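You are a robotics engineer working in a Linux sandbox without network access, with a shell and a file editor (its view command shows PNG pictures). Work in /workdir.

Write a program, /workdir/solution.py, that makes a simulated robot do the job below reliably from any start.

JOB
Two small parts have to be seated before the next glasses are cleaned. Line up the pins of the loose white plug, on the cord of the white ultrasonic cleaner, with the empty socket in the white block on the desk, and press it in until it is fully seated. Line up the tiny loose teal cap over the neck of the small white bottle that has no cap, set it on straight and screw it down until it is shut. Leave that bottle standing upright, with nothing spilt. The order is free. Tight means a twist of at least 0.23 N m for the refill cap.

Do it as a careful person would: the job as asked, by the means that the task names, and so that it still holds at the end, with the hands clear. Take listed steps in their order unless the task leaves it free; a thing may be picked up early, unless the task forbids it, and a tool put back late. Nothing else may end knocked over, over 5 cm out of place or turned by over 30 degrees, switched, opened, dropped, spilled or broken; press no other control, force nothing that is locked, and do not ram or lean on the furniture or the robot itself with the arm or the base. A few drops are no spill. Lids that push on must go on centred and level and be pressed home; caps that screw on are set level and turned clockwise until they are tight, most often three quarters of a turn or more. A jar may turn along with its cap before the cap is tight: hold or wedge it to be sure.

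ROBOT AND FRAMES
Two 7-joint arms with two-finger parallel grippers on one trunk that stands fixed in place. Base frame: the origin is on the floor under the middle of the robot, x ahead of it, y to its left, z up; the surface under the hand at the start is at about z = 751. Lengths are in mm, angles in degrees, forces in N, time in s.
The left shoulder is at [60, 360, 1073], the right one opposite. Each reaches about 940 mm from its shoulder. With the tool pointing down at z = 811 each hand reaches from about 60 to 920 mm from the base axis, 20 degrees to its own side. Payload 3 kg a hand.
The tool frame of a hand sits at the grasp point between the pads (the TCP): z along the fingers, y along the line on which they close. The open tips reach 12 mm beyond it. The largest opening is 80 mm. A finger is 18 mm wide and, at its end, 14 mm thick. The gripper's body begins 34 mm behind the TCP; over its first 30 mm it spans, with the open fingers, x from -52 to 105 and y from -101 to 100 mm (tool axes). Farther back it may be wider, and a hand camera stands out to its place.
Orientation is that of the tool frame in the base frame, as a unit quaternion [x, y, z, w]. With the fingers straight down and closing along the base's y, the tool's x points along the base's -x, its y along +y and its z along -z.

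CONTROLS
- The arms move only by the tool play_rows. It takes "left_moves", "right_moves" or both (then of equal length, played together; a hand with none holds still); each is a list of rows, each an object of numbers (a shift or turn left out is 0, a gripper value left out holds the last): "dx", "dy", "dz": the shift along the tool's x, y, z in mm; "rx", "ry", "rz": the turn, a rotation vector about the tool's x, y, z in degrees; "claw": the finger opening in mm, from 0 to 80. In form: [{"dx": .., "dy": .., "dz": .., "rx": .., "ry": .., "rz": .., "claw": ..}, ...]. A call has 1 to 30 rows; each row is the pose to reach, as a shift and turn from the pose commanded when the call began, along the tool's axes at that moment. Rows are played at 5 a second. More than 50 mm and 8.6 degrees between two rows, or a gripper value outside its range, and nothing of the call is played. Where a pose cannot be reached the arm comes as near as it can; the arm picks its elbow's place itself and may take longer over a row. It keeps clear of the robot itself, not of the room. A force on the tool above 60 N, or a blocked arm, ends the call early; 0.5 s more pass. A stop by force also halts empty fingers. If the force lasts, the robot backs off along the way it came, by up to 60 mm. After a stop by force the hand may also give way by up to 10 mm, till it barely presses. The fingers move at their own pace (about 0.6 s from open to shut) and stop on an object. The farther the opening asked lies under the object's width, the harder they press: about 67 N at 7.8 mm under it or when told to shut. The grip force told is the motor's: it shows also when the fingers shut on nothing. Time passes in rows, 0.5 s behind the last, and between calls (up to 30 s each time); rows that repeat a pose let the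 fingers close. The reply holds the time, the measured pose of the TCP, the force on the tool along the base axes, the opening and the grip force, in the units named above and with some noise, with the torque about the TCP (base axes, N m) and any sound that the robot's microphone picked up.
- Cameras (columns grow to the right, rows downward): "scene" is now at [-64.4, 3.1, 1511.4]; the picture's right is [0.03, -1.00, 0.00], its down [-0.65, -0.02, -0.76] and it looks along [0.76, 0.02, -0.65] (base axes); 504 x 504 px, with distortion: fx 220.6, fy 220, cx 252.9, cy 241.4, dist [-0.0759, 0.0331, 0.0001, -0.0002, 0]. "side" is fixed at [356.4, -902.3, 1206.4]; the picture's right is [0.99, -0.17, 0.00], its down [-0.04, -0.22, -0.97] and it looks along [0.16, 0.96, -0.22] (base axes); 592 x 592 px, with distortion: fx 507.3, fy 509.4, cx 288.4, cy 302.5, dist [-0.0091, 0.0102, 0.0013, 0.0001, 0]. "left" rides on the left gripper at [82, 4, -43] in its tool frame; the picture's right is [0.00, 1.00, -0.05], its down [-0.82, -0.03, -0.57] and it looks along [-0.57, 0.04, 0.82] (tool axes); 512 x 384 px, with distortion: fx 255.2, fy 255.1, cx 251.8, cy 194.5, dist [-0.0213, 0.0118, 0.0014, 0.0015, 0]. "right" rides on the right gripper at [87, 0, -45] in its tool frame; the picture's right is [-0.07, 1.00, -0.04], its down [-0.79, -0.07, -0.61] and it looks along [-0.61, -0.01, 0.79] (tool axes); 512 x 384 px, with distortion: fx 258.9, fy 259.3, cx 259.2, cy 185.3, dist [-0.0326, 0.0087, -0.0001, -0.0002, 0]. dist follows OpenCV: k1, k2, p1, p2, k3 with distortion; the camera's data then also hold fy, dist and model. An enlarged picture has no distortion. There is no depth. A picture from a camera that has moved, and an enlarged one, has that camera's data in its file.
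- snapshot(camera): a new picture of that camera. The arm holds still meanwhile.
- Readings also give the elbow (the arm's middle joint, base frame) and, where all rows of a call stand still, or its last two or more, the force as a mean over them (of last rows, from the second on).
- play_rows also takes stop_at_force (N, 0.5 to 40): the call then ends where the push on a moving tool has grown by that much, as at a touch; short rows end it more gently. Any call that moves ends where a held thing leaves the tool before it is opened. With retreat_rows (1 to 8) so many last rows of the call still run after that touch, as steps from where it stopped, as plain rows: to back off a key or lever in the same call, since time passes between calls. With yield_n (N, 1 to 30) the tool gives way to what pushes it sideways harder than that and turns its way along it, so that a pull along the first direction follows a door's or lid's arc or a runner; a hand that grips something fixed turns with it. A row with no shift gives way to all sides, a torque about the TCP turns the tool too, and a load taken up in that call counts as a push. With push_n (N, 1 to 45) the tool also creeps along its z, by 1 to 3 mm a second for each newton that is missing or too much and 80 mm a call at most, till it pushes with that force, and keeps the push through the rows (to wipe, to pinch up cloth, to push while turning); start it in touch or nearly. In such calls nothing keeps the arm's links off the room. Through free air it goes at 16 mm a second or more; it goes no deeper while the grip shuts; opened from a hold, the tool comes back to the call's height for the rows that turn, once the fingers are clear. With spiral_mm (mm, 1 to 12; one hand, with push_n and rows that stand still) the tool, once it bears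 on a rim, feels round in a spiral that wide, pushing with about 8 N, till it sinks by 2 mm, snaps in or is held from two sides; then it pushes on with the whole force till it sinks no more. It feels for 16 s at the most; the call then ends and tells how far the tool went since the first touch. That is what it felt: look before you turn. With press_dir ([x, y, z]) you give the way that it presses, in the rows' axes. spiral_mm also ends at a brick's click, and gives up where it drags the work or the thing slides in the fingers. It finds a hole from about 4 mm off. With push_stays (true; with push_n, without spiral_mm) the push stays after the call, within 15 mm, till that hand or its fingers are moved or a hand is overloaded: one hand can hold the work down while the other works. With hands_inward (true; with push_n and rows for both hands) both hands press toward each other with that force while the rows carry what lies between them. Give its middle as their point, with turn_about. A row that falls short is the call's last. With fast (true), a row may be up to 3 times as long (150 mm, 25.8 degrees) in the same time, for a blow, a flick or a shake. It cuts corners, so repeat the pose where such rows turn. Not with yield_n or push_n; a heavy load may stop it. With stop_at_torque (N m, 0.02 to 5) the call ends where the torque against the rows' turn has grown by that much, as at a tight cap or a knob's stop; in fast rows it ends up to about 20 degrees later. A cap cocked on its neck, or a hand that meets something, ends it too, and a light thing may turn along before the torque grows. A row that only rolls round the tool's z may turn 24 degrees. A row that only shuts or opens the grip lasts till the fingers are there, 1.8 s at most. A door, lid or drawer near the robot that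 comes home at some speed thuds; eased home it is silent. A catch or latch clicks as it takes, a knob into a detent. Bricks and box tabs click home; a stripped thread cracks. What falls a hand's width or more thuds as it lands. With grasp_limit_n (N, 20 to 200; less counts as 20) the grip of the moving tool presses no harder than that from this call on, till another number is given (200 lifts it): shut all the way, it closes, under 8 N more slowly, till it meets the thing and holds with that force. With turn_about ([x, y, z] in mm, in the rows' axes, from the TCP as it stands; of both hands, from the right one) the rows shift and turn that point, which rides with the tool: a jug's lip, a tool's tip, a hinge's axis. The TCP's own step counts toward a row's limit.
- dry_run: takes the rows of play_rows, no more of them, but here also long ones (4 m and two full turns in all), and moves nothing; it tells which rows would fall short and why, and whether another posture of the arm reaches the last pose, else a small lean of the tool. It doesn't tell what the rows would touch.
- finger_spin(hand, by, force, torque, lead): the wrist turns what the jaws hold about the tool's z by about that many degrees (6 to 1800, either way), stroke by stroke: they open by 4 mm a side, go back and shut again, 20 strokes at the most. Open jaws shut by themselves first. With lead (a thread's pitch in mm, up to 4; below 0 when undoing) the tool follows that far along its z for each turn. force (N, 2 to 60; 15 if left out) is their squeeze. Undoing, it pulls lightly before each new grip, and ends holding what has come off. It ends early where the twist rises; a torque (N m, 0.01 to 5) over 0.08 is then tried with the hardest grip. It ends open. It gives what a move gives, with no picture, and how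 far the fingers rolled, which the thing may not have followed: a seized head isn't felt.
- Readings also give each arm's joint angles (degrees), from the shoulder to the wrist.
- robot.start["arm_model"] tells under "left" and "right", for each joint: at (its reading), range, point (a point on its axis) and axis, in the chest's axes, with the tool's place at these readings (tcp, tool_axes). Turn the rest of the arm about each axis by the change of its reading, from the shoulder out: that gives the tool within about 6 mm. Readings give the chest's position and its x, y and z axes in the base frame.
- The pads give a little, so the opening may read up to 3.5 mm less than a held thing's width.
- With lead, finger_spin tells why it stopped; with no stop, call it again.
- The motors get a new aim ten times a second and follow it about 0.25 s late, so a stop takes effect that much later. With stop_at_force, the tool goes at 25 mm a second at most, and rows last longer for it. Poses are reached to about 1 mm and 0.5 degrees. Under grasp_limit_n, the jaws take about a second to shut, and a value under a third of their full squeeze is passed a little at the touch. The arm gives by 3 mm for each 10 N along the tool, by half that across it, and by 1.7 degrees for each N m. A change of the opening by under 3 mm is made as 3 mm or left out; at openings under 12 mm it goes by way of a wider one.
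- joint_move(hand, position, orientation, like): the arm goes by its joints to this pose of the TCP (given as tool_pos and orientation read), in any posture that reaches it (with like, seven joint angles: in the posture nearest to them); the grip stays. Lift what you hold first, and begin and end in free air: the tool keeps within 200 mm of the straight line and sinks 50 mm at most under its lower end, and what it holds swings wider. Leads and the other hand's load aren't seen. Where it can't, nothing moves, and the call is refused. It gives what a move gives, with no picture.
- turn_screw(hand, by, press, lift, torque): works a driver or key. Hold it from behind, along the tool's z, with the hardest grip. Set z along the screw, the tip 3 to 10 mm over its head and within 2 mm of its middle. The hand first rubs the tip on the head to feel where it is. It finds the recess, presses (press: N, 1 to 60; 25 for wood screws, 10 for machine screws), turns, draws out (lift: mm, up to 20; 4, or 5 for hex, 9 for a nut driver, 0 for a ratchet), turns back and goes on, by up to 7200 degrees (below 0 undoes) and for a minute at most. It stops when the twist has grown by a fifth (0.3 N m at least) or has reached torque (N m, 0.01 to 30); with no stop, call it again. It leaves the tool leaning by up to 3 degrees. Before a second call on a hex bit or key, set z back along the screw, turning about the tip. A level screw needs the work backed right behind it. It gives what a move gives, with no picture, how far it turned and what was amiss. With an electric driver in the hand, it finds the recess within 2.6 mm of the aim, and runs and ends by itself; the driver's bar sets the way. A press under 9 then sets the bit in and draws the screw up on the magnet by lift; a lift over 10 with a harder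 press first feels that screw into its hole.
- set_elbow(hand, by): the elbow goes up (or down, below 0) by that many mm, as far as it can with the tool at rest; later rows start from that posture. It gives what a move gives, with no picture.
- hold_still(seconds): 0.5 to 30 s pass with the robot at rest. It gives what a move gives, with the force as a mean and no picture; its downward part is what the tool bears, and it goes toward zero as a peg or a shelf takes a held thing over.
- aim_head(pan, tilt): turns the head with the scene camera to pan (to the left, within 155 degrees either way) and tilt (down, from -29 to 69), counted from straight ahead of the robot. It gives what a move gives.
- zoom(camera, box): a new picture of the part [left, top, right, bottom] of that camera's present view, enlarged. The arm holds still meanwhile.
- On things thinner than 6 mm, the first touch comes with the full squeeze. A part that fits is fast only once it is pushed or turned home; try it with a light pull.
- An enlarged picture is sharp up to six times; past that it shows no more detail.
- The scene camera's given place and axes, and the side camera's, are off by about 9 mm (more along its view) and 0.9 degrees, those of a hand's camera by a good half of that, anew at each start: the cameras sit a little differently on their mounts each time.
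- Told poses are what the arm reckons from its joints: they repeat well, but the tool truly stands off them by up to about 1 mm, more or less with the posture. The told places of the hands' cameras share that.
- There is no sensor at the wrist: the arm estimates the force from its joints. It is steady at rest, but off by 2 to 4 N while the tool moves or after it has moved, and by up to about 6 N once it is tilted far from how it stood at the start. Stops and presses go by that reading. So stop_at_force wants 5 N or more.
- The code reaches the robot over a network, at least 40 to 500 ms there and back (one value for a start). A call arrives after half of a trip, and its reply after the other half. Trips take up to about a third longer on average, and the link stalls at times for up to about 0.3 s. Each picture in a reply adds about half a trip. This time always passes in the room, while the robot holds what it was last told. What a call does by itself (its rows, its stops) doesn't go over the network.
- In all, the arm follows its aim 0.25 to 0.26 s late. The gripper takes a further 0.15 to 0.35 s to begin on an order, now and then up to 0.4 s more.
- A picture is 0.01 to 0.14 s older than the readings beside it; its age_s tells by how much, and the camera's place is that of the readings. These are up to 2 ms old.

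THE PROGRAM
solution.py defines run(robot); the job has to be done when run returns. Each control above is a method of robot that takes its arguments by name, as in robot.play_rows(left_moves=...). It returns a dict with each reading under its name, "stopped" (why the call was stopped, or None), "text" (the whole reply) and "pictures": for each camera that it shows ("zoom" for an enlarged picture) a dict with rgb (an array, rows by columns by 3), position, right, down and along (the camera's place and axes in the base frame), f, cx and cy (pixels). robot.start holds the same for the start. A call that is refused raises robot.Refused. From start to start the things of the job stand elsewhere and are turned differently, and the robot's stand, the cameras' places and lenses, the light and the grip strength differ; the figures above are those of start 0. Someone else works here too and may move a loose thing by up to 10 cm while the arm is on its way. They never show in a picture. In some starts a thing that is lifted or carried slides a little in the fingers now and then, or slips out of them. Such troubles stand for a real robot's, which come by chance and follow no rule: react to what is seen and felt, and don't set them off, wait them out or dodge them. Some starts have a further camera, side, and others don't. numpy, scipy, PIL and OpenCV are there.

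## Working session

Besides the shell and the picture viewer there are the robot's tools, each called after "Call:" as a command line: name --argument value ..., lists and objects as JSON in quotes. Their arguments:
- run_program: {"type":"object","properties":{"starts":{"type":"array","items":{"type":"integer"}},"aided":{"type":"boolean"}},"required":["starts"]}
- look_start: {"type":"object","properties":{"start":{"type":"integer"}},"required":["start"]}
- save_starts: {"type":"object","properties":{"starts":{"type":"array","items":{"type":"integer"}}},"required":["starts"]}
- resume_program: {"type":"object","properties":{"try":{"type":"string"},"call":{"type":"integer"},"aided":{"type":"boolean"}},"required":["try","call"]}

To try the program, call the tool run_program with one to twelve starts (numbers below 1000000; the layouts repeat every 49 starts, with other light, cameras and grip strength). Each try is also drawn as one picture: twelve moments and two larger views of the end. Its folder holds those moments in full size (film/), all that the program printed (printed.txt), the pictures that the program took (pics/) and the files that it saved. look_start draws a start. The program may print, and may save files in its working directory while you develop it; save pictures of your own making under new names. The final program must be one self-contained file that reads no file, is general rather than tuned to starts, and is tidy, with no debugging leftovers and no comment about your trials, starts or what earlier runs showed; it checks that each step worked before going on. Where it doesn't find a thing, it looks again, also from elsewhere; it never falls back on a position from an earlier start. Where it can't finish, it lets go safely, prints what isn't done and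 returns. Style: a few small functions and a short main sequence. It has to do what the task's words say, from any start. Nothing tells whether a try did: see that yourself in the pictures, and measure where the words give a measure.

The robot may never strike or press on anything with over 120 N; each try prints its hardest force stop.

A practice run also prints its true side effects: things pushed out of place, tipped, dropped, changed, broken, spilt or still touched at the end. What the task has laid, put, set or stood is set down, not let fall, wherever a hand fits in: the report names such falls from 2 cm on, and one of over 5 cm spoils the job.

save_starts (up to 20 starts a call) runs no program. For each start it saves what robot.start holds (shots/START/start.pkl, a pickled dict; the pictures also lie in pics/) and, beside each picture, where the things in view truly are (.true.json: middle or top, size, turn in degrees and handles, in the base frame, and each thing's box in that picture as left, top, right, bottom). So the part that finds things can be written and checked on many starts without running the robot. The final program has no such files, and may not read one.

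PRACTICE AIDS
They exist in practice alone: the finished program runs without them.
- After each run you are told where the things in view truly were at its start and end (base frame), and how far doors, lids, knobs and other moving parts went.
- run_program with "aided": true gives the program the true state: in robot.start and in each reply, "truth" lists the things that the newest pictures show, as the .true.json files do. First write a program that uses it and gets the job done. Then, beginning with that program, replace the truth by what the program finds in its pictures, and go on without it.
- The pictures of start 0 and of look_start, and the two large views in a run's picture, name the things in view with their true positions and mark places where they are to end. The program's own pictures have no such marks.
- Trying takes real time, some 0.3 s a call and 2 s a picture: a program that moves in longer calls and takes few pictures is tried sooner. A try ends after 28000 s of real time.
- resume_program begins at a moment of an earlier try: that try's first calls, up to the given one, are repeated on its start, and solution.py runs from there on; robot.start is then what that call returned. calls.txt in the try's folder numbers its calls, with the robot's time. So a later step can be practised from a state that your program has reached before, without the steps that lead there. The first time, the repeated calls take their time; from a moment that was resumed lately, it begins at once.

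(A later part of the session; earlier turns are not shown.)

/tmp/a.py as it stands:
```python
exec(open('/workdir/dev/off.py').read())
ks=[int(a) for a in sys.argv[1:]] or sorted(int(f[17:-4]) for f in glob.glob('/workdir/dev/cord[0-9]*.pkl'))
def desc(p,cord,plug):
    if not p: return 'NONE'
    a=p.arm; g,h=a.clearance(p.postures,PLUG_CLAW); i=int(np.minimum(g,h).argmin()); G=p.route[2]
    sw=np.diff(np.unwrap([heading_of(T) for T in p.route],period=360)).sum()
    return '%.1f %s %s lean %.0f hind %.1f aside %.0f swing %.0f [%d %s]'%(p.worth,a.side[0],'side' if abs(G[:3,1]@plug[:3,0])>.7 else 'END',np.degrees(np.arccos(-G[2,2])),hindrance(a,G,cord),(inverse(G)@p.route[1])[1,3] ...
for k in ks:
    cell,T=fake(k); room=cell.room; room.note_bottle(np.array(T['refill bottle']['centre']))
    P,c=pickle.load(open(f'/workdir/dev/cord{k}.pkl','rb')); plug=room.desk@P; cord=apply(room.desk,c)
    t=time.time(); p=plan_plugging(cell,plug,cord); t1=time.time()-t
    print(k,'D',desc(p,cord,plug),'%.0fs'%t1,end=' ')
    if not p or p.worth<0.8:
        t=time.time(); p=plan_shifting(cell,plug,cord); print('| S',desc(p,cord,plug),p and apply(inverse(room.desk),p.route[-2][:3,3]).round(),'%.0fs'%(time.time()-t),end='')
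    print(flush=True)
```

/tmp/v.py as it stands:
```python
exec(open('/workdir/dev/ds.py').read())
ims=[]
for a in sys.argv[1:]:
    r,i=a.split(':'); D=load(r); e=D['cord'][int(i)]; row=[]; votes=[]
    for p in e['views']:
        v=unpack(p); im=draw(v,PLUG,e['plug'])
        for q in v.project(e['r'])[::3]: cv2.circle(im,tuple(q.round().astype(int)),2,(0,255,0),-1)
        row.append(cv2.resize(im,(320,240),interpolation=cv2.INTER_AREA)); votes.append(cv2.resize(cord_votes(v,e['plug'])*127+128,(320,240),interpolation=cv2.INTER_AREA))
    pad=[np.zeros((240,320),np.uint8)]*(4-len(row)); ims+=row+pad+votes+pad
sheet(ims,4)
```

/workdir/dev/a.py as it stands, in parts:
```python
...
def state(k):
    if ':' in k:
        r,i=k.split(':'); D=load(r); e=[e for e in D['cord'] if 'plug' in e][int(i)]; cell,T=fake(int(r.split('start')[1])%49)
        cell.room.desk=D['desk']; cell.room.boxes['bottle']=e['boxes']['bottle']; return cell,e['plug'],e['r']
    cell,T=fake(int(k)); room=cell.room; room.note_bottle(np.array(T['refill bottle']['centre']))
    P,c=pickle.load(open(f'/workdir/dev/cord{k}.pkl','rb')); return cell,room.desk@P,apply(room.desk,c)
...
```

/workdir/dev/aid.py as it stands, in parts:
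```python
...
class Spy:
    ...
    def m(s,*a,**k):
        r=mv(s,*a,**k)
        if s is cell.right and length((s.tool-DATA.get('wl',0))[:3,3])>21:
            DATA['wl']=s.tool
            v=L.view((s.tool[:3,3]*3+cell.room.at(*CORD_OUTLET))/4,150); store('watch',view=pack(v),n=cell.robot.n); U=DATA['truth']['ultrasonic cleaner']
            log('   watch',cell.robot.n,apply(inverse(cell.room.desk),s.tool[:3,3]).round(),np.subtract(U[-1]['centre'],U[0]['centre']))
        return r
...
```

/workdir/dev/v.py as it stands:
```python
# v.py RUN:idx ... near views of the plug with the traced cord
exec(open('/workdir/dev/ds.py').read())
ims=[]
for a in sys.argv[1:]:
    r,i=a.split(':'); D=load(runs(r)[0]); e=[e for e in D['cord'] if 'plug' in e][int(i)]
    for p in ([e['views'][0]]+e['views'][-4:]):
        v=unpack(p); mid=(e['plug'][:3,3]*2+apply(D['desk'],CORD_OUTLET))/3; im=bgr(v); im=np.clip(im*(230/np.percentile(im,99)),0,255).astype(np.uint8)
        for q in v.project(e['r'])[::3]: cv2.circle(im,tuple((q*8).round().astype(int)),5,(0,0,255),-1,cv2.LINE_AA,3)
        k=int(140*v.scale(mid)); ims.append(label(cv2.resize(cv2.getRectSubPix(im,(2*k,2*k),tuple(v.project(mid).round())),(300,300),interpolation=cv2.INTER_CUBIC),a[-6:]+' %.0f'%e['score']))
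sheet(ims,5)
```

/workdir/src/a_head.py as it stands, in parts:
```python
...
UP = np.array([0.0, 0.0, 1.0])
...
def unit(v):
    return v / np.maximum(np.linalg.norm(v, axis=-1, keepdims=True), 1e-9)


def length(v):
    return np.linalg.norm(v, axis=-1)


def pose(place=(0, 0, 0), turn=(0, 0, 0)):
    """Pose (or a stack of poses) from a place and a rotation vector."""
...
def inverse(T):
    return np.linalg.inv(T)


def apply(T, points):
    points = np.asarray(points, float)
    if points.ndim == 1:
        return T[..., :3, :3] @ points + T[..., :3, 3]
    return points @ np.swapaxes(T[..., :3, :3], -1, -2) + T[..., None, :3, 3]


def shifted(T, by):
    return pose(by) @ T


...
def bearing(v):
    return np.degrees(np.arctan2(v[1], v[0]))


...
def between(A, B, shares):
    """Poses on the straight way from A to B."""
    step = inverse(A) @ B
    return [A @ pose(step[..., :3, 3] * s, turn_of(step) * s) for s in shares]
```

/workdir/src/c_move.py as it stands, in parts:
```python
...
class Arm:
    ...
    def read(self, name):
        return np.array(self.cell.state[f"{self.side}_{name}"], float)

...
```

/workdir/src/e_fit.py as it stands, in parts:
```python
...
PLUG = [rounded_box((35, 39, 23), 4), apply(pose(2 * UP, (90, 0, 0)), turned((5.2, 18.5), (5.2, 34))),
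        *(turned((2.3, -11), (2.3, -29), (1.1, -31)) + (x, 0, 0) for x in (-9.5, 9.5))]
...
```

Call:
run_program --starts '[282,288,263]' --aided true

```text
start 282: the program ran to its end; ended at 252 s after 166 calls; force stops 0; side effects: none; picture: runs/067_start282/film.png
truly, at the start (base frame, mm): ultrasonic cleaner plug middle [582.0, 34.0, 760.0], turned -102.0 degrees; socket middle [825.0, -130.0, 819.0], turned -86.0 degrees; refill bottle middle [426.0, 176.0, 791.0], turned 172.0 degrees; keyboard middle [797.0, 194.0, 1027.0], turned -84.0 degrees; cleaner lid middle [614.0, 252.0, 832.0], turned to -0.0 degrees (shut 0.0, open 98.0); cleaner start button middle [556.0, 188.0, 823.0], slid to -0.0 (shut 0.0, open 2.0); ultrasonic cleaner cord middle [591.0, 59.0, 778.0]; refill cap middle [424.0, -40.0, 746.0], turned -30.0 degrees; refill cap middle [535.0, 534.0, 840.0], turned -61.0 degrees; ultrasonic cleaner middle [603.0, 251.0, 781.0], turned -86.0 degrees; monitor screen middle [887.0, 592.0, 1246.0], turned to -0.0 degrees (shut 0.0, open 15.0); empty refill bottle middle [535.0, 534.0, 792.0], turned -61.0 degrees
truly, at the end (base frame, mm): ultrasonic cleaner plug middle [569.0, 26.0, 758.0], turned -144.0 degrees; socket middle [825.0, -130.0, 819.0], turned -86.0 degrees; refill bottle middle [426.0, 176.0, 791.0], turned 172.0 degrees; refill cap middle [535.0, 534.0, 840.0], turned -61.0 degrees; measuring jug middle [337.0, 615.0, 811.0], turned -77.0 degrees; empty refill bottle middle [535.0, 534.0, 792.0], turned -61.0 degrees
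truly, parts that move: cleaner lid turns from 0 (shut) to 98 (open) degrees: -0 at the start, -0 to -0 on the way, -0 at the end; cleaner start button slides from 0 (shut) to 2 (open) mm: -0 at the start, -0 to -0 on the way, -0 at the end; monitor screen turns from 0 (shut) to 15 (open) degrees: -0 at the start, -0 to -0 on the way, -0 at the end; reading glasses left temple turns from 84 (shut) to 0 (open) degrees: 0 at the start, 0 to 0 on the way, 0 at the end; desk lamp switch slides from 0 (shut) to 2 (open) mm: -0 at the start, -0 to -0 on the way, -0 at the end; reading glasses right temple turns from 88 (shut) to 0 (open) degrees: 0 at the start, 0 to 0 on the way, 0 at the end; top pedestal drawer slides from 0 (shut) to 455 (open) mm: 0 at the start, 0 to 0 on the way, 0 at the end

start 288: the program ran to its end; ended at 245 s after 172 calls; force stops 0; side effects: none; picture: runs/067_start288/film.png
truly, at the start (base frame, mm): ultrasonic cleaner plug middle [621.0, -76.0, 780.0], turned -66.0 degrees; socket middle [841.0, -188.0, 837.0], turned -96.0 degrees; refill bottle middle [349.0, -60.0, 809.0], turned 92.0 degrees; cleaner start button middle [627.0, 169.0, 841.0], slid to -0.0 (shut 0.0, open 2.0); cleaner lid middle [694.0, 223.0, 850.0], turned to -0.0 degrees (shut 0.0, open 98.0); keyboard middle [865.0, 136.0, 1047.0], turned -94.0 degrees; ultrasonic cleaner middle [683.0, 224.0, 800.0], turned -96.0 degrees
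truly, at the end (base frame, mm): ultrasonic cleaner plug middle [540.0, -18.0, 776.0], turned 58.0 degrees; socket middle [841.0, -188.0, 837.0], turned -96.0 degrees; refill bottle middle [349.0, -60.0, 809.0], turned 92.0 degrees; refill cap middle [655.0, 532.0, 858.0], turned -94.0 degrees; measuring jug middle [534.0, 678.0, 830.0], turned -114.0 degrees
truly, parts that move: cleaner start button slides from 0 (shut) to 2 (open) mm: -0 at the start, -0 to -0 on the way, -0 at the end; cleaner lid turns from 0 (shut) to 98 (open) degrees: -0 at the start, -0 to -0 on the way, -0 at the end; reading glasses left temple turns from 84 (shut) to 0 (open) degrees: 0 at the start, 0 to 0 on the way, 0 at the end; desk lamp switch slides from 0 (shut) to 2 (open) mm: -0 at the start, -0 to -0 on the way, -0 at the end; reading glasses right temple turns from 88 (shut) to 0 (open) degrees: 0 at the start, 0 to 0 on the way, 0 at the end; top pedestal drawer slides from 0 (shut) to 455 (open) mm: 0 at the start, 0 to 0 on the way, 0 at the end; middle pedestal drawer slides from 0 (shut) to 455 (open) mm: 0 at the start, 0 to 0 on the way, 0 at the end

start 263: the program ran to its end; ended at 249 s after 174 calls; force stops 0; side effects: none; picture: runs/067_start263/film.png
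truly, at the start (base frame, mm): ultrasonic cleaner plug middle [631.0, 20.0, 764.0], turned -33.0 degrees; socket middle [796.0, -62.0, 822.0], turned -87.0 degrees; refill bottle middle [342.0, 104.0, 794.0], turned -75.0 degrees; keyboard middle [779.0, 270.0, 1032.0], turned -81.0 degrees; cleaner lid middle [587.0, 322.0, 836.0], turned to -0.0 degrees (shut 0.0, open 98.0); cleaner start button middle [529.0, 258.0, 826.0], slid to -0.0 (shut 0.0, open 2.0); ultrasonic cleaner middle [576.0, 321.0, 785.0], turned -87.0 degrees; reading glasses middle [730.0, 231.0, 765.0], turned -79.0 degrees; ultrasonic cleaner cord middle [629.0, 64.0, 772.0]; refill cap middle [507.0, 623.0, 843.0], turned -91.0 degrees; reading glasses right temple middle [799.0, 308.0, 764.0], turned to 0.0 degrees (shut 88.0, open 0.0); lens brush middle [605.0, 539.0, 750.0], turned 15.0 degrees
truly, at the end (base frame, mm): ultrasonic cleaner plug middle [555.0, -26.0, 764.0], turned 90.0 degrees; socket middle [796.0, -62.0, 822.0], turned -87.0 degrees; refill bottle middle [342.0, 104.0, 794.0], turned -75.0 degrees; refill cap middle [507.0, 623.0, 843.0], turned -91.0 degrees; cleaner lid middle [587.0, 322.0, 836.0], turned to -0.0 degrees (shut 0.0, open 98.0); empty refill bottle middle [507.0, 623.0, 796.0], turned -91.0 degrees
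truly, parts that move: cleaner lid turns from 0 (shut) to 98 (open) degrees: -0 at the start, -0 to -0 on the way, -0 at the end; cleaner start button slides from 0 (shut) to 2 (open) mm: -0 at the start, -0 to -0 on the way, -0 at the end; reading glasses right temple turns from 88 (shut) to 0 (open) degrees: 0 at the start, 0 to 0 on the way, 0 at the end; reading glasses left temple turns from 84 (shut) to 0 (open) degrees: 0 at the start, 0 to 0 on the way, 0 at the end; desk lamp switch slides from 0 (shut) to 2 (open) mm: -0 at the start, -0 to -0 on the way, -0 at the end; top pedestal drawer slides from 0 (shut) to 455 (open) mm: 0 at the start, 0 to 0 on the way, 0 at the end; middle pedestal drawer slides from 0 (shut) to 455 (open) mm: 0 at the start, 0 to 0 on the way, 0 at the end
```

```bash
cd /workdir && python dev/s3.py 067; grep -h "^failed" runs/067*/log.txt
```

```text
067_start263:
  #93 z0.95 fit 0.93 e(-1.05l){END l30 r-24 h0.0 a0 w135} c0.86 c0.88 shift
  #167 z0.83 fit 0.96 p(2.65r){side l19 r0 h0.0 a0 w183}
  cleaner [0. 0. 0.]
067_start282:
  #88 z0.88 fit 0.94 e(-2.52r){END l30 r12 h0.3 a0 w-135} c0.84 c0.98 shift
  #159 z-0. fit 0.92
  cleaner [0. 0. 0.]
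067_start288:
  #95 z1. fit 0.92 e(0.17r){END l21 r-24 h0.0 a0 w135} c0.89 c0.9 shift
  #165 z0.43 fit 0.93
  cleaner [0. 0. 0.]
```

```bash
cd /workdir && python dev/tops.py 067_start282:1 067_start288:1 067_start263:1 && cp /tmp/m.png /tmp/m1.png && python dev/v.py 067_start282:1 067_start288:1 067_start263:1 && python -c "
import cv2,numpy as np
a=cv2.imread('/tmp/m1.png');b=cv2.imread('/tmp/m.png');a=np.pad(a,((0,0),(0,b.shape[1]-a.shape[1]),(0,0)));cv2.imwrite('/tmp/m.png',np.r_[a,b])"
```

```text
(no output)
```

View /tmp/m.png

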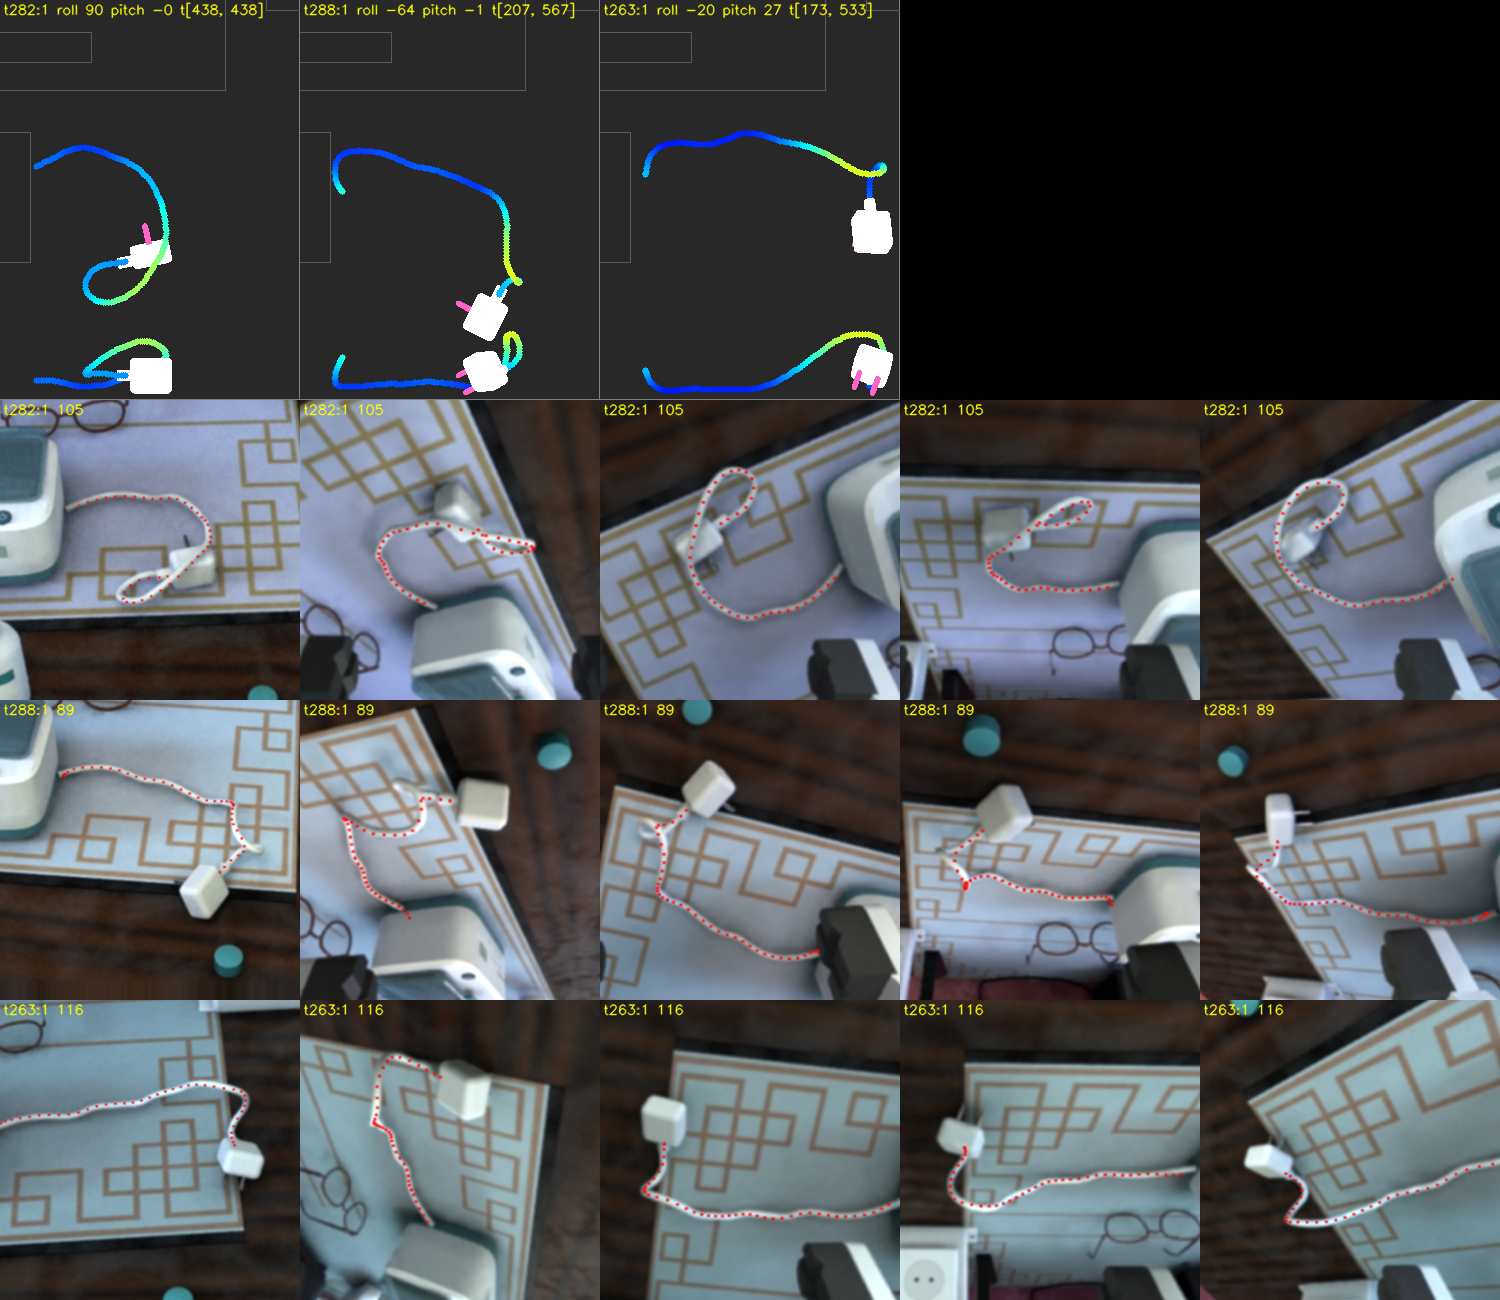

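```bash
cd /workdir && cat > dev/rod.py <<'EOF'
# rod.py RUN:idx ... : elastic chain with the traced cord as its rest shape
__name__='x'
exec(open('/workdir/dev/a.py').read())
K=float(os.environ.get('K',50)); WL=0.017; WP=0.3
class Rod:
    def __init__(s,P,c):
        s.P=P; s.n=c[np.r_[3:112:12,119]][::-1].copy(); s.n[:,2]=np.maximum(s.n[:,2],3); s.d=np.diff(s.n,axis=0); s.N=len(s.d)+1
    def fk(s,x):
        R=Rotation.from_rotvec(x.reshape(-1,3)).as_matrix().reshape(-1,s.N,3,3)
        for i in range(1,s.N): R[:,i]=R[:,i-1]@R[:,i]
        n=s.n[0]+np.cumsum(np.einsum('bijk,ik->bij',R[:,:-1],s.d),1)
        return n,R[:,-1]@s.P[:3,:3],n[:,-1]+R[:,-1]@(s.P[:3,3]-s.n[-1])
    def res(s,x,T):
        x=np.atleast_2d(x); n,R,p=s.fk(x)
        return np.c_[x*np.sqrt(K),np.sqrt(2*WL*(n[...,2]+300)),np.minimum(n[...,2]-3,0)*.5,(p-T[:3,3])*1,Rotation.from_matrix(R@T[:3,:3].T).as_rotvec()*100]
    def solve(s,x,T):
        def jac(x): r=s.res(np.r_[x[None],x+1e-6*np.eye(len(x))],T); return (r[1:]-r[0]).T/1e-6
        o=least_squares(lambda x:s.res(x,T)[0],x,jac,method='lm',max_nfev=60)
        return o.x,o.fun[-6:-3],o.fun[-3:]*100,o.cost
def rest(x,y,nose,pitch=27):
    T=pose((x,y,0),(nose-90)*UP)@pose(turn=(pitch,0,0)); return shifted(T,-apply(T,np.concatenate(PLUG))[:,2].min()*UP)
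if __name__=='x' and ks and not os.environ.get('LIB'):
  for k in ks:
    cell,plug,cord=state(k); I=inverse(cell.room.desk); P=I@plug; rod=Rod(P,apply(I,cord)); n0=bearing(P[:3,1]); print(k,P[:3,3].round(),round(n0))
    for side in (1,-1):
        x=np.zeros(3*rod.N); xy=P[:2,3].copy()
        for a in range(0,361,15):
            for it in range(8):
                T=rest(*xy,n0+side*a); x,F,M,E=rod.solve(x,T); xy+=np.clip(F[:2]*60,-8,8)
            foot=apply(T,(0,0,-31)); Mf=M+np.cross(T[:3,3]-foot,F); yh=unit(T[:3,1]*(1,1,0))
            if a%30==0: print('  yaw %4d at'%(side*a),xy.round(),'F',F.round(2),'roll %.1f yaw %.1f pitch %.1f E %.0f'%(Mf@yh,Mf[2],Mf@T[:3,0],E))
EOF
python dev/rod.py 065_start263:0 065_start282:0 065_start288:0
```

```text
065_start263:0 [-149.   89.   31.] 54
  yaw    0 at [-149.   88.] F [ 0.  -0.  -0.1] roll 0.4 yaw -0.0 pitch 4.5 E 55
  yaw   30 at [-141.   87.] F [ 0.01 -0.   -0.1 ] roll 1.0 yaw -2.7 pitch 4.6 E 56
  yaw   60 at [-125.   81.] F [ 0.01  0.   -0.1 ] roll 1.4 yaw -5.3 pitch 4.8 E 58
  yaw   90 at [-102.   72.] F [ 0.02  0.01 -0.1 ] roll 1.7 yaw -8.1 pitch 5.2 E 61
  yaw  120 at [-71.  65.] F [ 0.02  0.01 -0.1 ] roll 1.9 yaw -11.1 pitch 5.7 E 66
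  yaw  150 at [-32.  62.] F [ 0.02  0.02 -0.1 ] roll 2.1 yaw -14.4 pitch 6.3 E 72
  yaw  180 at [12. 71.] F [ 0.02  0.03 -0.1 ] roll 2.0 yaw -18.2 pitch 7.1 E 79
  yaw  210 at [58. 93.] F [ 0.02  0.04 -0.1 ] roll 1.8 yaw -22.4 pitch 7.8 E 88
  yaw  240 at [ 98. 133.] F [ 0.02  0.05 -0.1 ] roll 1.3 yaw -26.8 pitch 8.6 E 98
  yaw  270 at [128. 189.] F [ 0.01  0.06 -0.1 ] roll 0.7 yaw -31.0 pitch 9.4 E 109
  yaw  300 at [140. 257.] F [ 0.    0.07 -0.1 ] roll 0.3 yaw -34.7 pitch 11.0 E 121
  yaw  330 at [130. 332.] F [-0.02  0.07 -0.05] roll 0.5 yaw -37.8 pitch 10.8 E 135
  yaw  360 at [ 96. 404.] F [-0.04  0.06  0.16] roll 1.8 yaw -39.6 pitch 3.5 E 149
  yaw    0 at [-149.   88.] F [ 0.  -0.  -0.1] roll 0.4 yaw -0.0 pitch 4.5 E 55
  yaw  -30 at [-160.   82.] F [-0.01  0.   -0.1 ] roll 0.0 yaw 2.9 pitch 4.7 E 56
  yaw  -60 at [-183.   78.] F [-0.02  0.01 -0.09] roll -0.1 yaw 6.1 pitch 5.0 E 58
  yaw  -90 at [-216.   81.] F [-0.03  0.01 -0.09] roll -0.1 yaw 9.5 pitch 5.2 E 61
  yaw -120 at [-253.   96.] F [-0.03  0.02 -0.09] roll 0.1 yaw 13.0 pitch 5.3 E 66
  yaw -150 at [-289.  125.] F [-0.03  0.03 -0.09] roll 0.3 yaw 16.2 pitch 5.2 E 72
  yaw -180 at [-317.  169.] F [-0.02  0.04 -0.09] roll 0.4 yaw 19.2 pitch 5.0 E 78
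  yaw -210 at [-328.  224.] F [-0.    0.04 -0.09] roll 0.4 yaw 21.7 pitch 4.8 E 86
  yaw -240 at [-319.  280.] F [ 0.01  0.04 -0.09] roll 0.3 yaw 23.8 pitch 4.5 E 96
  yaw -270 at [-290.  328.] F [ 0.02  0.03 -0.09] roll -0.0 yaw 25.6 pitch 4.3 E 106
  yaw -300 at [-246.  359.] F [ 0.03  0.02 -0.09] roll -0.5 yaw 27.2 pitch 4.2 E 118
  yaw -330 at [-196.  368.] F [ 0.03  0.   -0.09] roll -1.0 yaw 28.9 pitch 4.1 E 131
  yaw -360 at [-150.  355.] F [ 0.02 -0.01 -0.09] roll -1.7 yaw 30.6 pitch 3.8 E 145
065_start282:0 [-226.  180.   28.] -16
  yaw    0 at [-226.  178.] F [ 0.  -0.  -0.1] roll 0.9 yaw -0.1 pitch 5.0 E 57
  yaw   30 at [-217.  175.] F [ 0.01 -0.   -0.1 ] roll 1.3 yaw -2.6 pitch 5.0 E 58
  yaw   60 at [-210.  167.] F [ 0.01 -0.01 -0.1 ] roll 1.6 yaw -4.9 pitch 5.4 E 60
  yaw   90 at [-204.  155.] F [ 0.01 -0.01 -0.1 ] roll 1.8 yaw -7.4 pitch 5.9 E 63
  yaw  120 at [-197.  137.] F [ 0.01 -0.01 -0.1 ] roll 2.0 yaw -10.1 pitch 6.3 E 67
  yaw  150 at [-184.  113.] F [ 0.01 -0.01 -0.1 ] roll 2.1 yaw -13.0 pitch 6.9 E 73
  yaw  180 at [-162.   86.] F [ 0.02 -0.01 -0.11] roll 2.1 yaw -16.1 pitch 7.7 E 80
  yaw  210 at [-129.   61.] F [ 0.03 -0.   -0.11] roll 2.0 yaw -19.7 pitch 8.6 E 89
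  yaw  240 at [-85.  44.] F [ 0.04  0.   -0.11] roll 1.7 yaw -23.7 pitch 9.7 E 98
  yaw  270 at [-33.  40.] F [ 0.04  0.01 -0.11] roll 1.0 yaw -28.0 pitch 11.0 E 110
  yaw  300 at [23. 53.] F [ 0.05  0.02 -0.11] roll 0.2 yaw -32.4 pitch 12.7 E 122
  yaw  330 at [82. 79.] F [ 0.06  0.03 -0.09] roll 0.7 yaw -36.1 pitch 15.9 E 136
  yaw  360 at [139. 119.] F [0.03 0.05 0.21] roll 3.8 yaw -36.5 pitch 6.3 E 151
  yaw    0 at [-226.  178.] F [ 0.  -0.  -0.1] roll 0.9 yaw -0.1 pitch 5.0 E 57
  yaw  -30 at [-238.  182.] F [-0.01  0.01 -0.1 ] roll 0.7 yaw 2.8 pitch 5.1 E 58
  yaw  -60 at [-255.  197.] F [-0.01  0.01 -0.1 ] roll 0.6 yaw 5.6 pitch 5.1 E 60
  yaw  -90 at [-270.  222.] F [-0.01  0.02 -0.1 ] roll 0.6 yaw 8.3 pitch 5.0 E 63
  yaw -120 at [-275.  255.] F [-0.    0.02 -0.1 ] roll 0.5 yaw 10.9 pitch 4.7 E 67
  yaw -150 at [-268.  290.] F [ 0.01  0.02 -0.1 ] roll 0.3 yaw 13.3 pitch 4.3 E 73
  yaw -180 at [-248.  321.] F [ 0.01  0.01 -0.1 ] roll -0.1 yaw 15.6 pitch 3.9 E 79
  yaw -210 at [-216.  340.] F [ 0.01  0.01 -0.1 ] roll -0.7 yaw 17.7 pitch 3.4 E 87
  yaw -240 at [-179.  344.] F [ 0.01 -0.   -0.1 ] roll -1.5 yaw 19.8 pitch 2.7 E 97
  yaw -270 at [-145.  329.] F [ 0.01 -0.01 -0.1 ] roll -2.7 yaw 21.8 pitch 1.8 E 107
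  yaw -300 at [-122.  301.] F [ 0.   -0.01 -0.1 ] roll -3.7 yaw 23.9 pitch 0.8 E 118
  yaw -330 at [-116.  266.] F [-0.   -0.01 -0.1 ] roll -5.1 yaw 25.5 pitch -1.0 E 131
  yaw -360 at [-128.  232.] F [-0.   -0.01 -0.09] roll -6.4 yaw 27.3 pitch -2.8 E 144
065_start288:0 [-218.   91.   33.] 30
  yaw    0 at [-218.   92.] F [-0.   0.  -0.1] roll 1.3 yaw 0.2 pitch 1.8 E 55
  yaw   30 at [-210.   86.] F [ 0.01 -0.   -0.1 ] roll 2.5 yaw -2.7 pitch 2.0 E 55
  yaw   60 at [-196.   73.] F [ 0.02 -0.   -0.1 ] roll 3.5 yaw -5.5 pitch 2.5 E 57
  yaw   90 at [-173.   55.] F [ 0.02  0.   -0.1 ] roll 4.4 yaw -8.4 pitch 3.1 E 61
  yaw  120 at [-141.   37.] F [ 0.03  0.   -0.1 ] roll 5.2 yaw -11.6 pitch 4.0 E 65
  yaw  150 at [-97.  25.] F [ 0.04  0.   -0.1 ] roll 5.6 yaw -15.8 pitch 5.2 E 71
  yaw  180 at [-48.  21.] F [ 0.03  0.02 -0.1 ] roll 6.6 yaw -18.8 pitch 6.6 E 78
  yaw  210 at [ 4. 31.] F [ 0.04  0.03 -0.11] roll 7.3 yaw -23.1 pitch 8.7 E 87
  yaw  240 at [58. 60.] F [ 0.03  0.05 -0.11] roll 8.0 yaw -27.4 pitch 11.5 E 97
  yaw  270 at [104. 109.] F [ 0.03  0.06 -0.11] roll 8.6 yaw -31.2 pitch 15.5 E 108
  yaw  300 at [132. 173.] F [ 0.02  0.07 -0.13] roll 9.7 yaw -33.0 pitch 23.3 E 120
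  yaw  330 at [130. 242.] F [-0.    0.07 -0.04] roll 9.8 yaw -29.8 pitch 27.1 E 131
  yaw  360 at [ 77. 281.] F [-0.06  0.    0.37] roll 1.4 yaw -4.3 pitch 8.5 E 139
  yaw    0 at [-218.   92.] F [-0.   0.  -0.1] roll 1.3 yaw 0.2 pitch 1.8 E 55
  yaw  -30 at [-230.   95.] F [-0.01  0.01 -0.1 ] roll 0.3 yaw 3.3 pitch 1.9 E 55
  yaw  -60 at [-253.  104.] F [-0.02  0.01 -0.1 ] roll -0.4 yaw 6.6 pitch 2.1 E 58
  yaw  -90 at [-281.  122.] F [-0.02  0.02 -0.09] roll -0.8 yaw 9.9 pitch 2.2 E 61
  yaw -120 at [-308.  153.] F [-0.02  0.03 -0.09] roll -1.1 yaw 13.1 pitch 2.3 E 65
  yaw -150 at [-328.  196.] F [-0.01  0.04 -0.09] roll -1.4 yaw 16.0 pitch 2.4 E 71
  yaw -180 at [-333.  246.] F [-0.    0.04 -0.09] roll -1.7 yaw 18.5 pitch 2.3 E 78
  yaw -210 at [-322.  296.] F [ 0.01  0.04 -0.08] roll -2.1 yaw 20.5 pitch 2.3 E 86
  yaw -240 at [-293.  338.] F [ 0.02  0.03 -0.08] roll -2.6 yaw 22.3 pitch 2.4 E 95
  yaw -270 at [-253.  366.] F [ 0.02  0.02 -0.08] roll -3.2 yaw 23.9 pitch 2.6 E 105
  yaw -300 at [-208.  374.] F [ 0.02  0.   -0.07] roll -3.8 yaw 25.6 pitch 3.1 E 117
  yaw -330 at [-167.  363.] F [ 0.02 -0.   -0.07] roll -4.2 yaw 27.4 pitch 3.9 E 130
  yaw -360 at [-138.  336.] F [ 0.01 -0.01 -0.06] roll -4.5 yaw 29.4 pitch 5.0 E 144
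```

```bash
cd /workdir && cat > dev/rod2.py <<'EOF'
import os; os.environ['LIB']='1'
exec(open('/workdir/dev/rod.py').read())
def st(k):
    cell,plug,cord=state(k); I=inverse(cell.room.desk); return I@plug,apply(I,cord)
def wrench(T,F,M):
    foot=apply(T,(0,0,-31)); Mf=M+np.cross(T[:3,3]-foot,F); yh=unit(T[:3,1]*(1,1,0)); return Mf@yh,Mf[2],Mf@np.cross(yh,UP)
for s,obs in ((263,'062:1 065:1 065:2 066:1 067:1'),(288,'062:1 065:1 065:2 067:1'),(282,'062:1 064:1 064:2 065:1 065:2 067:1')):
    P,c=st('065_start%d:0'%s); rod=Rod(P,c); n0=bearing(P[:3,1]); print(s)
    for o in obs.split():
        Q,q=st('%s_start%d:%s'%(o[:3],s,o[4:])); x=np.zeros(3*rod.N)
        for T in between(P,Q,np.linspace(0,1,8)): x,F,M,E=rod.solve(x,T)
        n=rod.fk(x)[0][0]; print('  obs',o,Q[:3,3].round(),'yaw %.0f'%((bearing(Q[:3,1])-n0+180)%360-180),'F',F.round(2),'roll %.1f yaw %.1f pitch %.1f'%wrench(Q,F,M),'shape err %.0f'%cdist(n,q).min(1).mean())
    for side in (1,-1):
        x=np.zeros(3*rod.N); xy=P[:2,3].copy()
        for a in range(15,211,15):
            def f(xy):
                global x,F,w
                T=rest(*xy,n0+side*a); x,F,M,E=rod.solve(x,T); w=wrench(T,F,M); return np.r_[F[:2]/.15,w[0]/2,w[1]/3]
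            for it in range(4):
                r=f(xy); J=np.array([f(xy+d)-r for d in 2*np.eye(2)]).T/2; xy-=np.clip(np.linalg.lstsq(J,r,rcond=None)[0],-10,10)
            r=f(xy)
            if a%30==0: print('  yaw %4d at'%(side*a),xy.round(),'own',(rest(0,0,n0,0)[:2,:2].T@(xy-P[:2,3])).round(),'F',F.round(2),'roll %.1f yaw %.1f pitch %.1f'%w,'cost %.1f'%length(r))
EOF
python dev/rod2.py
```

```text
263
  obs 062:1 [-163.   29.   28.] yaw -104 F [-0.06  0.09 -0.1 ] roll -2.2 yaw 15.9 pitch 8.3 shape err 6
  obs 065:1 [-199.   98.   22.] yaw -5 F [ 0.03 -0.01 -0.08] roll -1.5 yaw -1.8 pitch 4.0 shape err 4
  obs 065:2 [-230.  114.   22.] yaw -11 F [ 0.04 -0.03 -0.08] roll -1.4 yaw -2.0 pitch 3.8 shape err 3
  obs 066:1 [-215.   81.   30.] yaw 122 F [ 0.06 -0.23 -0.09] roll -8.3 yaw -28.1 pitch 11.4 shape err 17
  obs 067:1 [-222.   48.   29.] yaw 132 F [ 0.09 -0.12 -0.11] roll -4.2 yaw -26.9 pitch 10.9 shape err 10
  yaw   30 at [-69. 104.] own [56. 59.] F [-0.01 -0.06 -0.09] roll 0.4 yaw -0.6 pitch 5.9 cost 0.5
  yaw   60 at [ 11. 173.] own [ 79. 162.] F [ 0.05 -0.13 -0.08] roll 0.5 yaw 0.3 pitch 7.9 cost 1.0
  yaw   90 at [ 34. 207.] own [ 78. 204.] F [ 0.01 -0.09 -0.08] roll -1.0 yaw -3.7 pitch 5.6 cost 1.5
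  yaw  120 at [ 53. 227.] own [ 82. 231.] F [-0.19 -0.04 -0.11] roll -0.4 yaw -5.1 pitch -0.7 cost 2.1
  yaw  150 at [ 62. 262.] own [ 68. 265.] F [-0.17 -0.08 -0.11] roll 1.7 yaw -4.2 pitch -0.9 cost 2.1
  yaw  180 at [-13. 342.] own [-40. 285.] F [ 0.29  0.06 -0.04] roll -2.2 yaw -11.9 pitch 7.3 cost 4.6
  yaw  210 at [-93. 422.] own [-152.  302.] F [ 0.19  0.01 -0.06] roll -0.7 yaw -10.0 pitch 1.3 cost 3.6
  yaw  -30 at [-216.  102.] own [-62. -29.] F [ 0.04  0.02 -0.1 ] roll 0.2 yaw 0.7 pitch 3.3 cost 0.4
  yaw  -60 at [-268.  136.] own [-123.  -32.] F [ 0.08 -0.   -0.1 ] roll -0.2 yaw 1.2 pitch 2.4 cost 0.7
  yaw  -90 at [-303.  191.] own [-185.   -8.] F [ 0.1  -0.06 -0.11] roll -0.5 yaw 1.7 pitch 1.6 cost 1.0
  yaw -120 at [-312.  251.] own [-227.   34.] F [ 0.07 -0.12 -0.11] roll -0.8 yaw 2.1 pitch 0.9 cost 1.2
  yaw -150 at [-299.  302.] own [-247.   84.] F [-0.   -0.16 -0.11] roll -1.2 yaw 2.6 pitch 0.2 cost 1.5
  yaw -180 at [-264.  342.] own [-243.  136.] F [-0.1  -0.17 -0.1 ] roll -1.7 yaw 3.0 pitch -0.8 cost 1.9
  yaw -210 at [-232.  356.] own [-225.  167.] F [-0.18 -0.12 -0.08] roll -2.4 yaw 3.7 pitch -1.4 cost 2.2
288
  obs 062:1 [-310.  170.   29.] yaw 58 F [-0.08 -0.21 -0.09] roll 2.6 yaw -24.2 pitch 8.2 shape err 10
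  obs 065:1 [-274.  123.   29.] yaw -17 F [ 0.04 -0.   -0.09] roll 0.1 yaw 0.1 pitch 0.1 shape err 4
  obs 065:2 [-300.  149.   23.] yaw -29 F [ 0.05 -0.01 -0.04] roll -4.5 yaw 1.3 pitch 0.9 shape err 4
  obs 067:1 [-307.  135.   23.] yaw 123 F [-0.06 -0.26 -0.07] roll -15.5 yaw -29.1 pitch 12.8 shape err 20
  yaw   30 at [-138.   72.] own [56. 60.] F [-0.02  0.02 -0.1 ] roll 0.6 yaw -1.1 pitch 1.5 cost 0.5
  yaw   60 at [-58. 102.] own [ 70. 145.] F [ 0.   -0.13 -0.08] roll 1.7 yaw -1.6 pitch 4.1 cost 1.3
  yaw   90 at [ 22. 167.] own [ 53. 246.] F [ 0.07 -0.15 -0.07] roll 1.2 yaw -1.4 pitch 4.3 cost 1.3
  yaw  120 at [ 46. 193.] own [ 42. 280.] F [-0.04 -0.07 -0.1 ] roll 0.3 yaw -4.8 pitch 1.4 cost 1.7
  yaw  150 at [ 66. 226.] own [ 23. 313.] F [-0.18 -0.05 -0.13] roll 1.9 yaw -4.1 pitch -1.6 cost 2.1
  yaw  180 at [ 42. 306.] own [-58. 332.] F [ 0.22 -0.05 -0.06] roll 1.0 yaw -10.0 pitch 2.6 cost 3.7
  yaw  210 at [-30. 386.] own [-163.  309.] F [ 0.25  0.03 -0.05] roll 1.5 yaw -8.1 pitch -0.1 cost 3.2
  yaw  -30 at [-276.  121.] own [-54. -36.] F [ 0.06  0.03 -0.11] roll 0.2 yaw 0.6 pitch 0.7 cost 0.5
  yaw  -60 at [-320.  181.] own [-128.  -45.] F [ 0.08 -0.01 -0.12] roll -0.0 yaw 1.2 pitch 0.2 cost 0.7
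  yaw  -90 at [-336.  256.] own [-201.  -21.] F [ 0.08 -0.08 -0.12] roll -0.2 yaw 1.6 pitch -0.4 cost 0.9
  yaw -120 at [-318.  322.] own [-250.   27.] F [ 0.03 -0.14 -0.12] roll -0.5 yaw 2.1 pitch -1.0 cost 1.2
  yaw -150 at [-278.  368.] own [-270.   84.] F [-0.06 -0.16 -0.11] roll -1.0 yaw 2.6 pitch -1.7 cost 1.5
  yaw -180 at [-227.  388.] own [-262.  139.] F [-0.16 -0.13 -0.1 ] roll -1.6 yaw 3.1 pitch -2.5 cost 1.9
  yaw -210 at [-190.  381.] own [-238.  167.] F [-0.22 -0.04 -0.08] roll -2.6 yaw 3.9 pitch -3.1 cost 2.4
282
  obs 062:1 [-128.  137.   28.] yaw 60 F [-0.07 -0.   -0.1 ] roll -0.8 yaw -3.2 pitch 6.2 shape err 6
  obs 064:1 [-135.   47.   27.] yaw 22 F [-0.06  0.18 -0.08] roll -3.4 yaw 1.3 pitch 3.2 shape err 5
  obs 064:2 [-171.   54.   29.] yaw 5 F [-0.03  0.16 -0.08] roll -3.9 yaw 5.0 pitch 4.6 shape err 9
  obs 065:1 [-256.  149.   30.] yaw -15 F [ 0.04  0.05 -0.09] roll -1.5 yaw 0.4 pitch 3.7 shape err 6
  obs 065:2 [-286.  150.   24.] yaw -6 F [ 0.11  0.07 -0.11] roll -4.8 yaw 2.1 pitch -1.0 shape err 9
  obs 067:1 [-244.  169.   19.] yaw -62 F [ 0.06  0.08 -0.13] roll 1.3 yaw 1.3 pitch 8.8 shape err 15
  yaw   30 at [-162.  141.] own [20. 72.] F [-0.06  0.01 -0.1 ] roll 0.0 yaw -0.4 pitch 6.6 cost 0.4
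  yaw   60 at [-92. 150.] own [ -8. 138.] F [-0.1  -0.06 -0.09] roll -0.2 yaw -0.6 pitch 8.0 cost 0.8
  yaw   90 at [-30. 194.] own [-68. 185.] F [-0.07 -0.14 -0.08] roll -0.4 yaw -0.5 pitch 8.8 cost 1.1
  yaw  120 at [  3. 264.] own [-144.  197.] F [ 0.01 -0.2  -0.06] roll -0.8 yaw -0.5 pitch 9.2 cost 1.4
  yaw  150 at [  0. 343.] own [-219.  173.] F [ 0.12 -0.2  -0.04] roll -1.2 yaw -0.2 pitch 8.3 cost 1.7
  yaw  180 at [-41. 415.] own [-277.  113.] F [ 0.2  -0.14  0.01] roll -0.8 yaw 0.3 pitch 2.8 cost 1.7
  yaw  210 at [-115.  445.] own [-286.   34.] F [ 0.2  -0.1   0.04] roll -0.0 yaw -1.4 pitch -7.4 cost 1.6
  yaw  -30 at [-257.  203.] own [-14. -36.] F [ 0.04 -0.02 -0.11] roll -0.1 yaw 0.5 pitch 3.6 cost 0.3
  yaw  -60 at [-269.  247.] own [-53. -60.] F [ 0.04 -0.07 -0.11] roll -0.3 yaw 1.1 pitch 2.1 cost 0.7
  yaw  -90 at [-261.  288.] own [-94. -63.] F [-0.01 -0.12 -0.1 ] roll -0.6 yaw 1.7 pitch 0.7 cost 1.0
  yaw -120 at [-237.  316.] own [-128.  -48.] F [-0.08 -0.13 -0.09] roll -1.0 yaw 2.3 pitch -1.0 cost 1.3
  yaw -150 at [-203.  329.] own [-149.  -19.] F [-0.16 -0.09 -0.06] roll -1.5 yaw 2.8 pitch -3.1 cost 1.7
  yaw -180 at [-185.  332.] own [-158.   -3.] F [-0.17 -0.03 -0.05] roll -2.4 yaw 4.1 pitch -3.0 cost 2.2
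  yaw -210 at [-145.  313.] own [-150.   41.] F [-0.18  0.06  0.01] roll -3.6 yaw 5.1 pitch -5.9 cost 2.8
```

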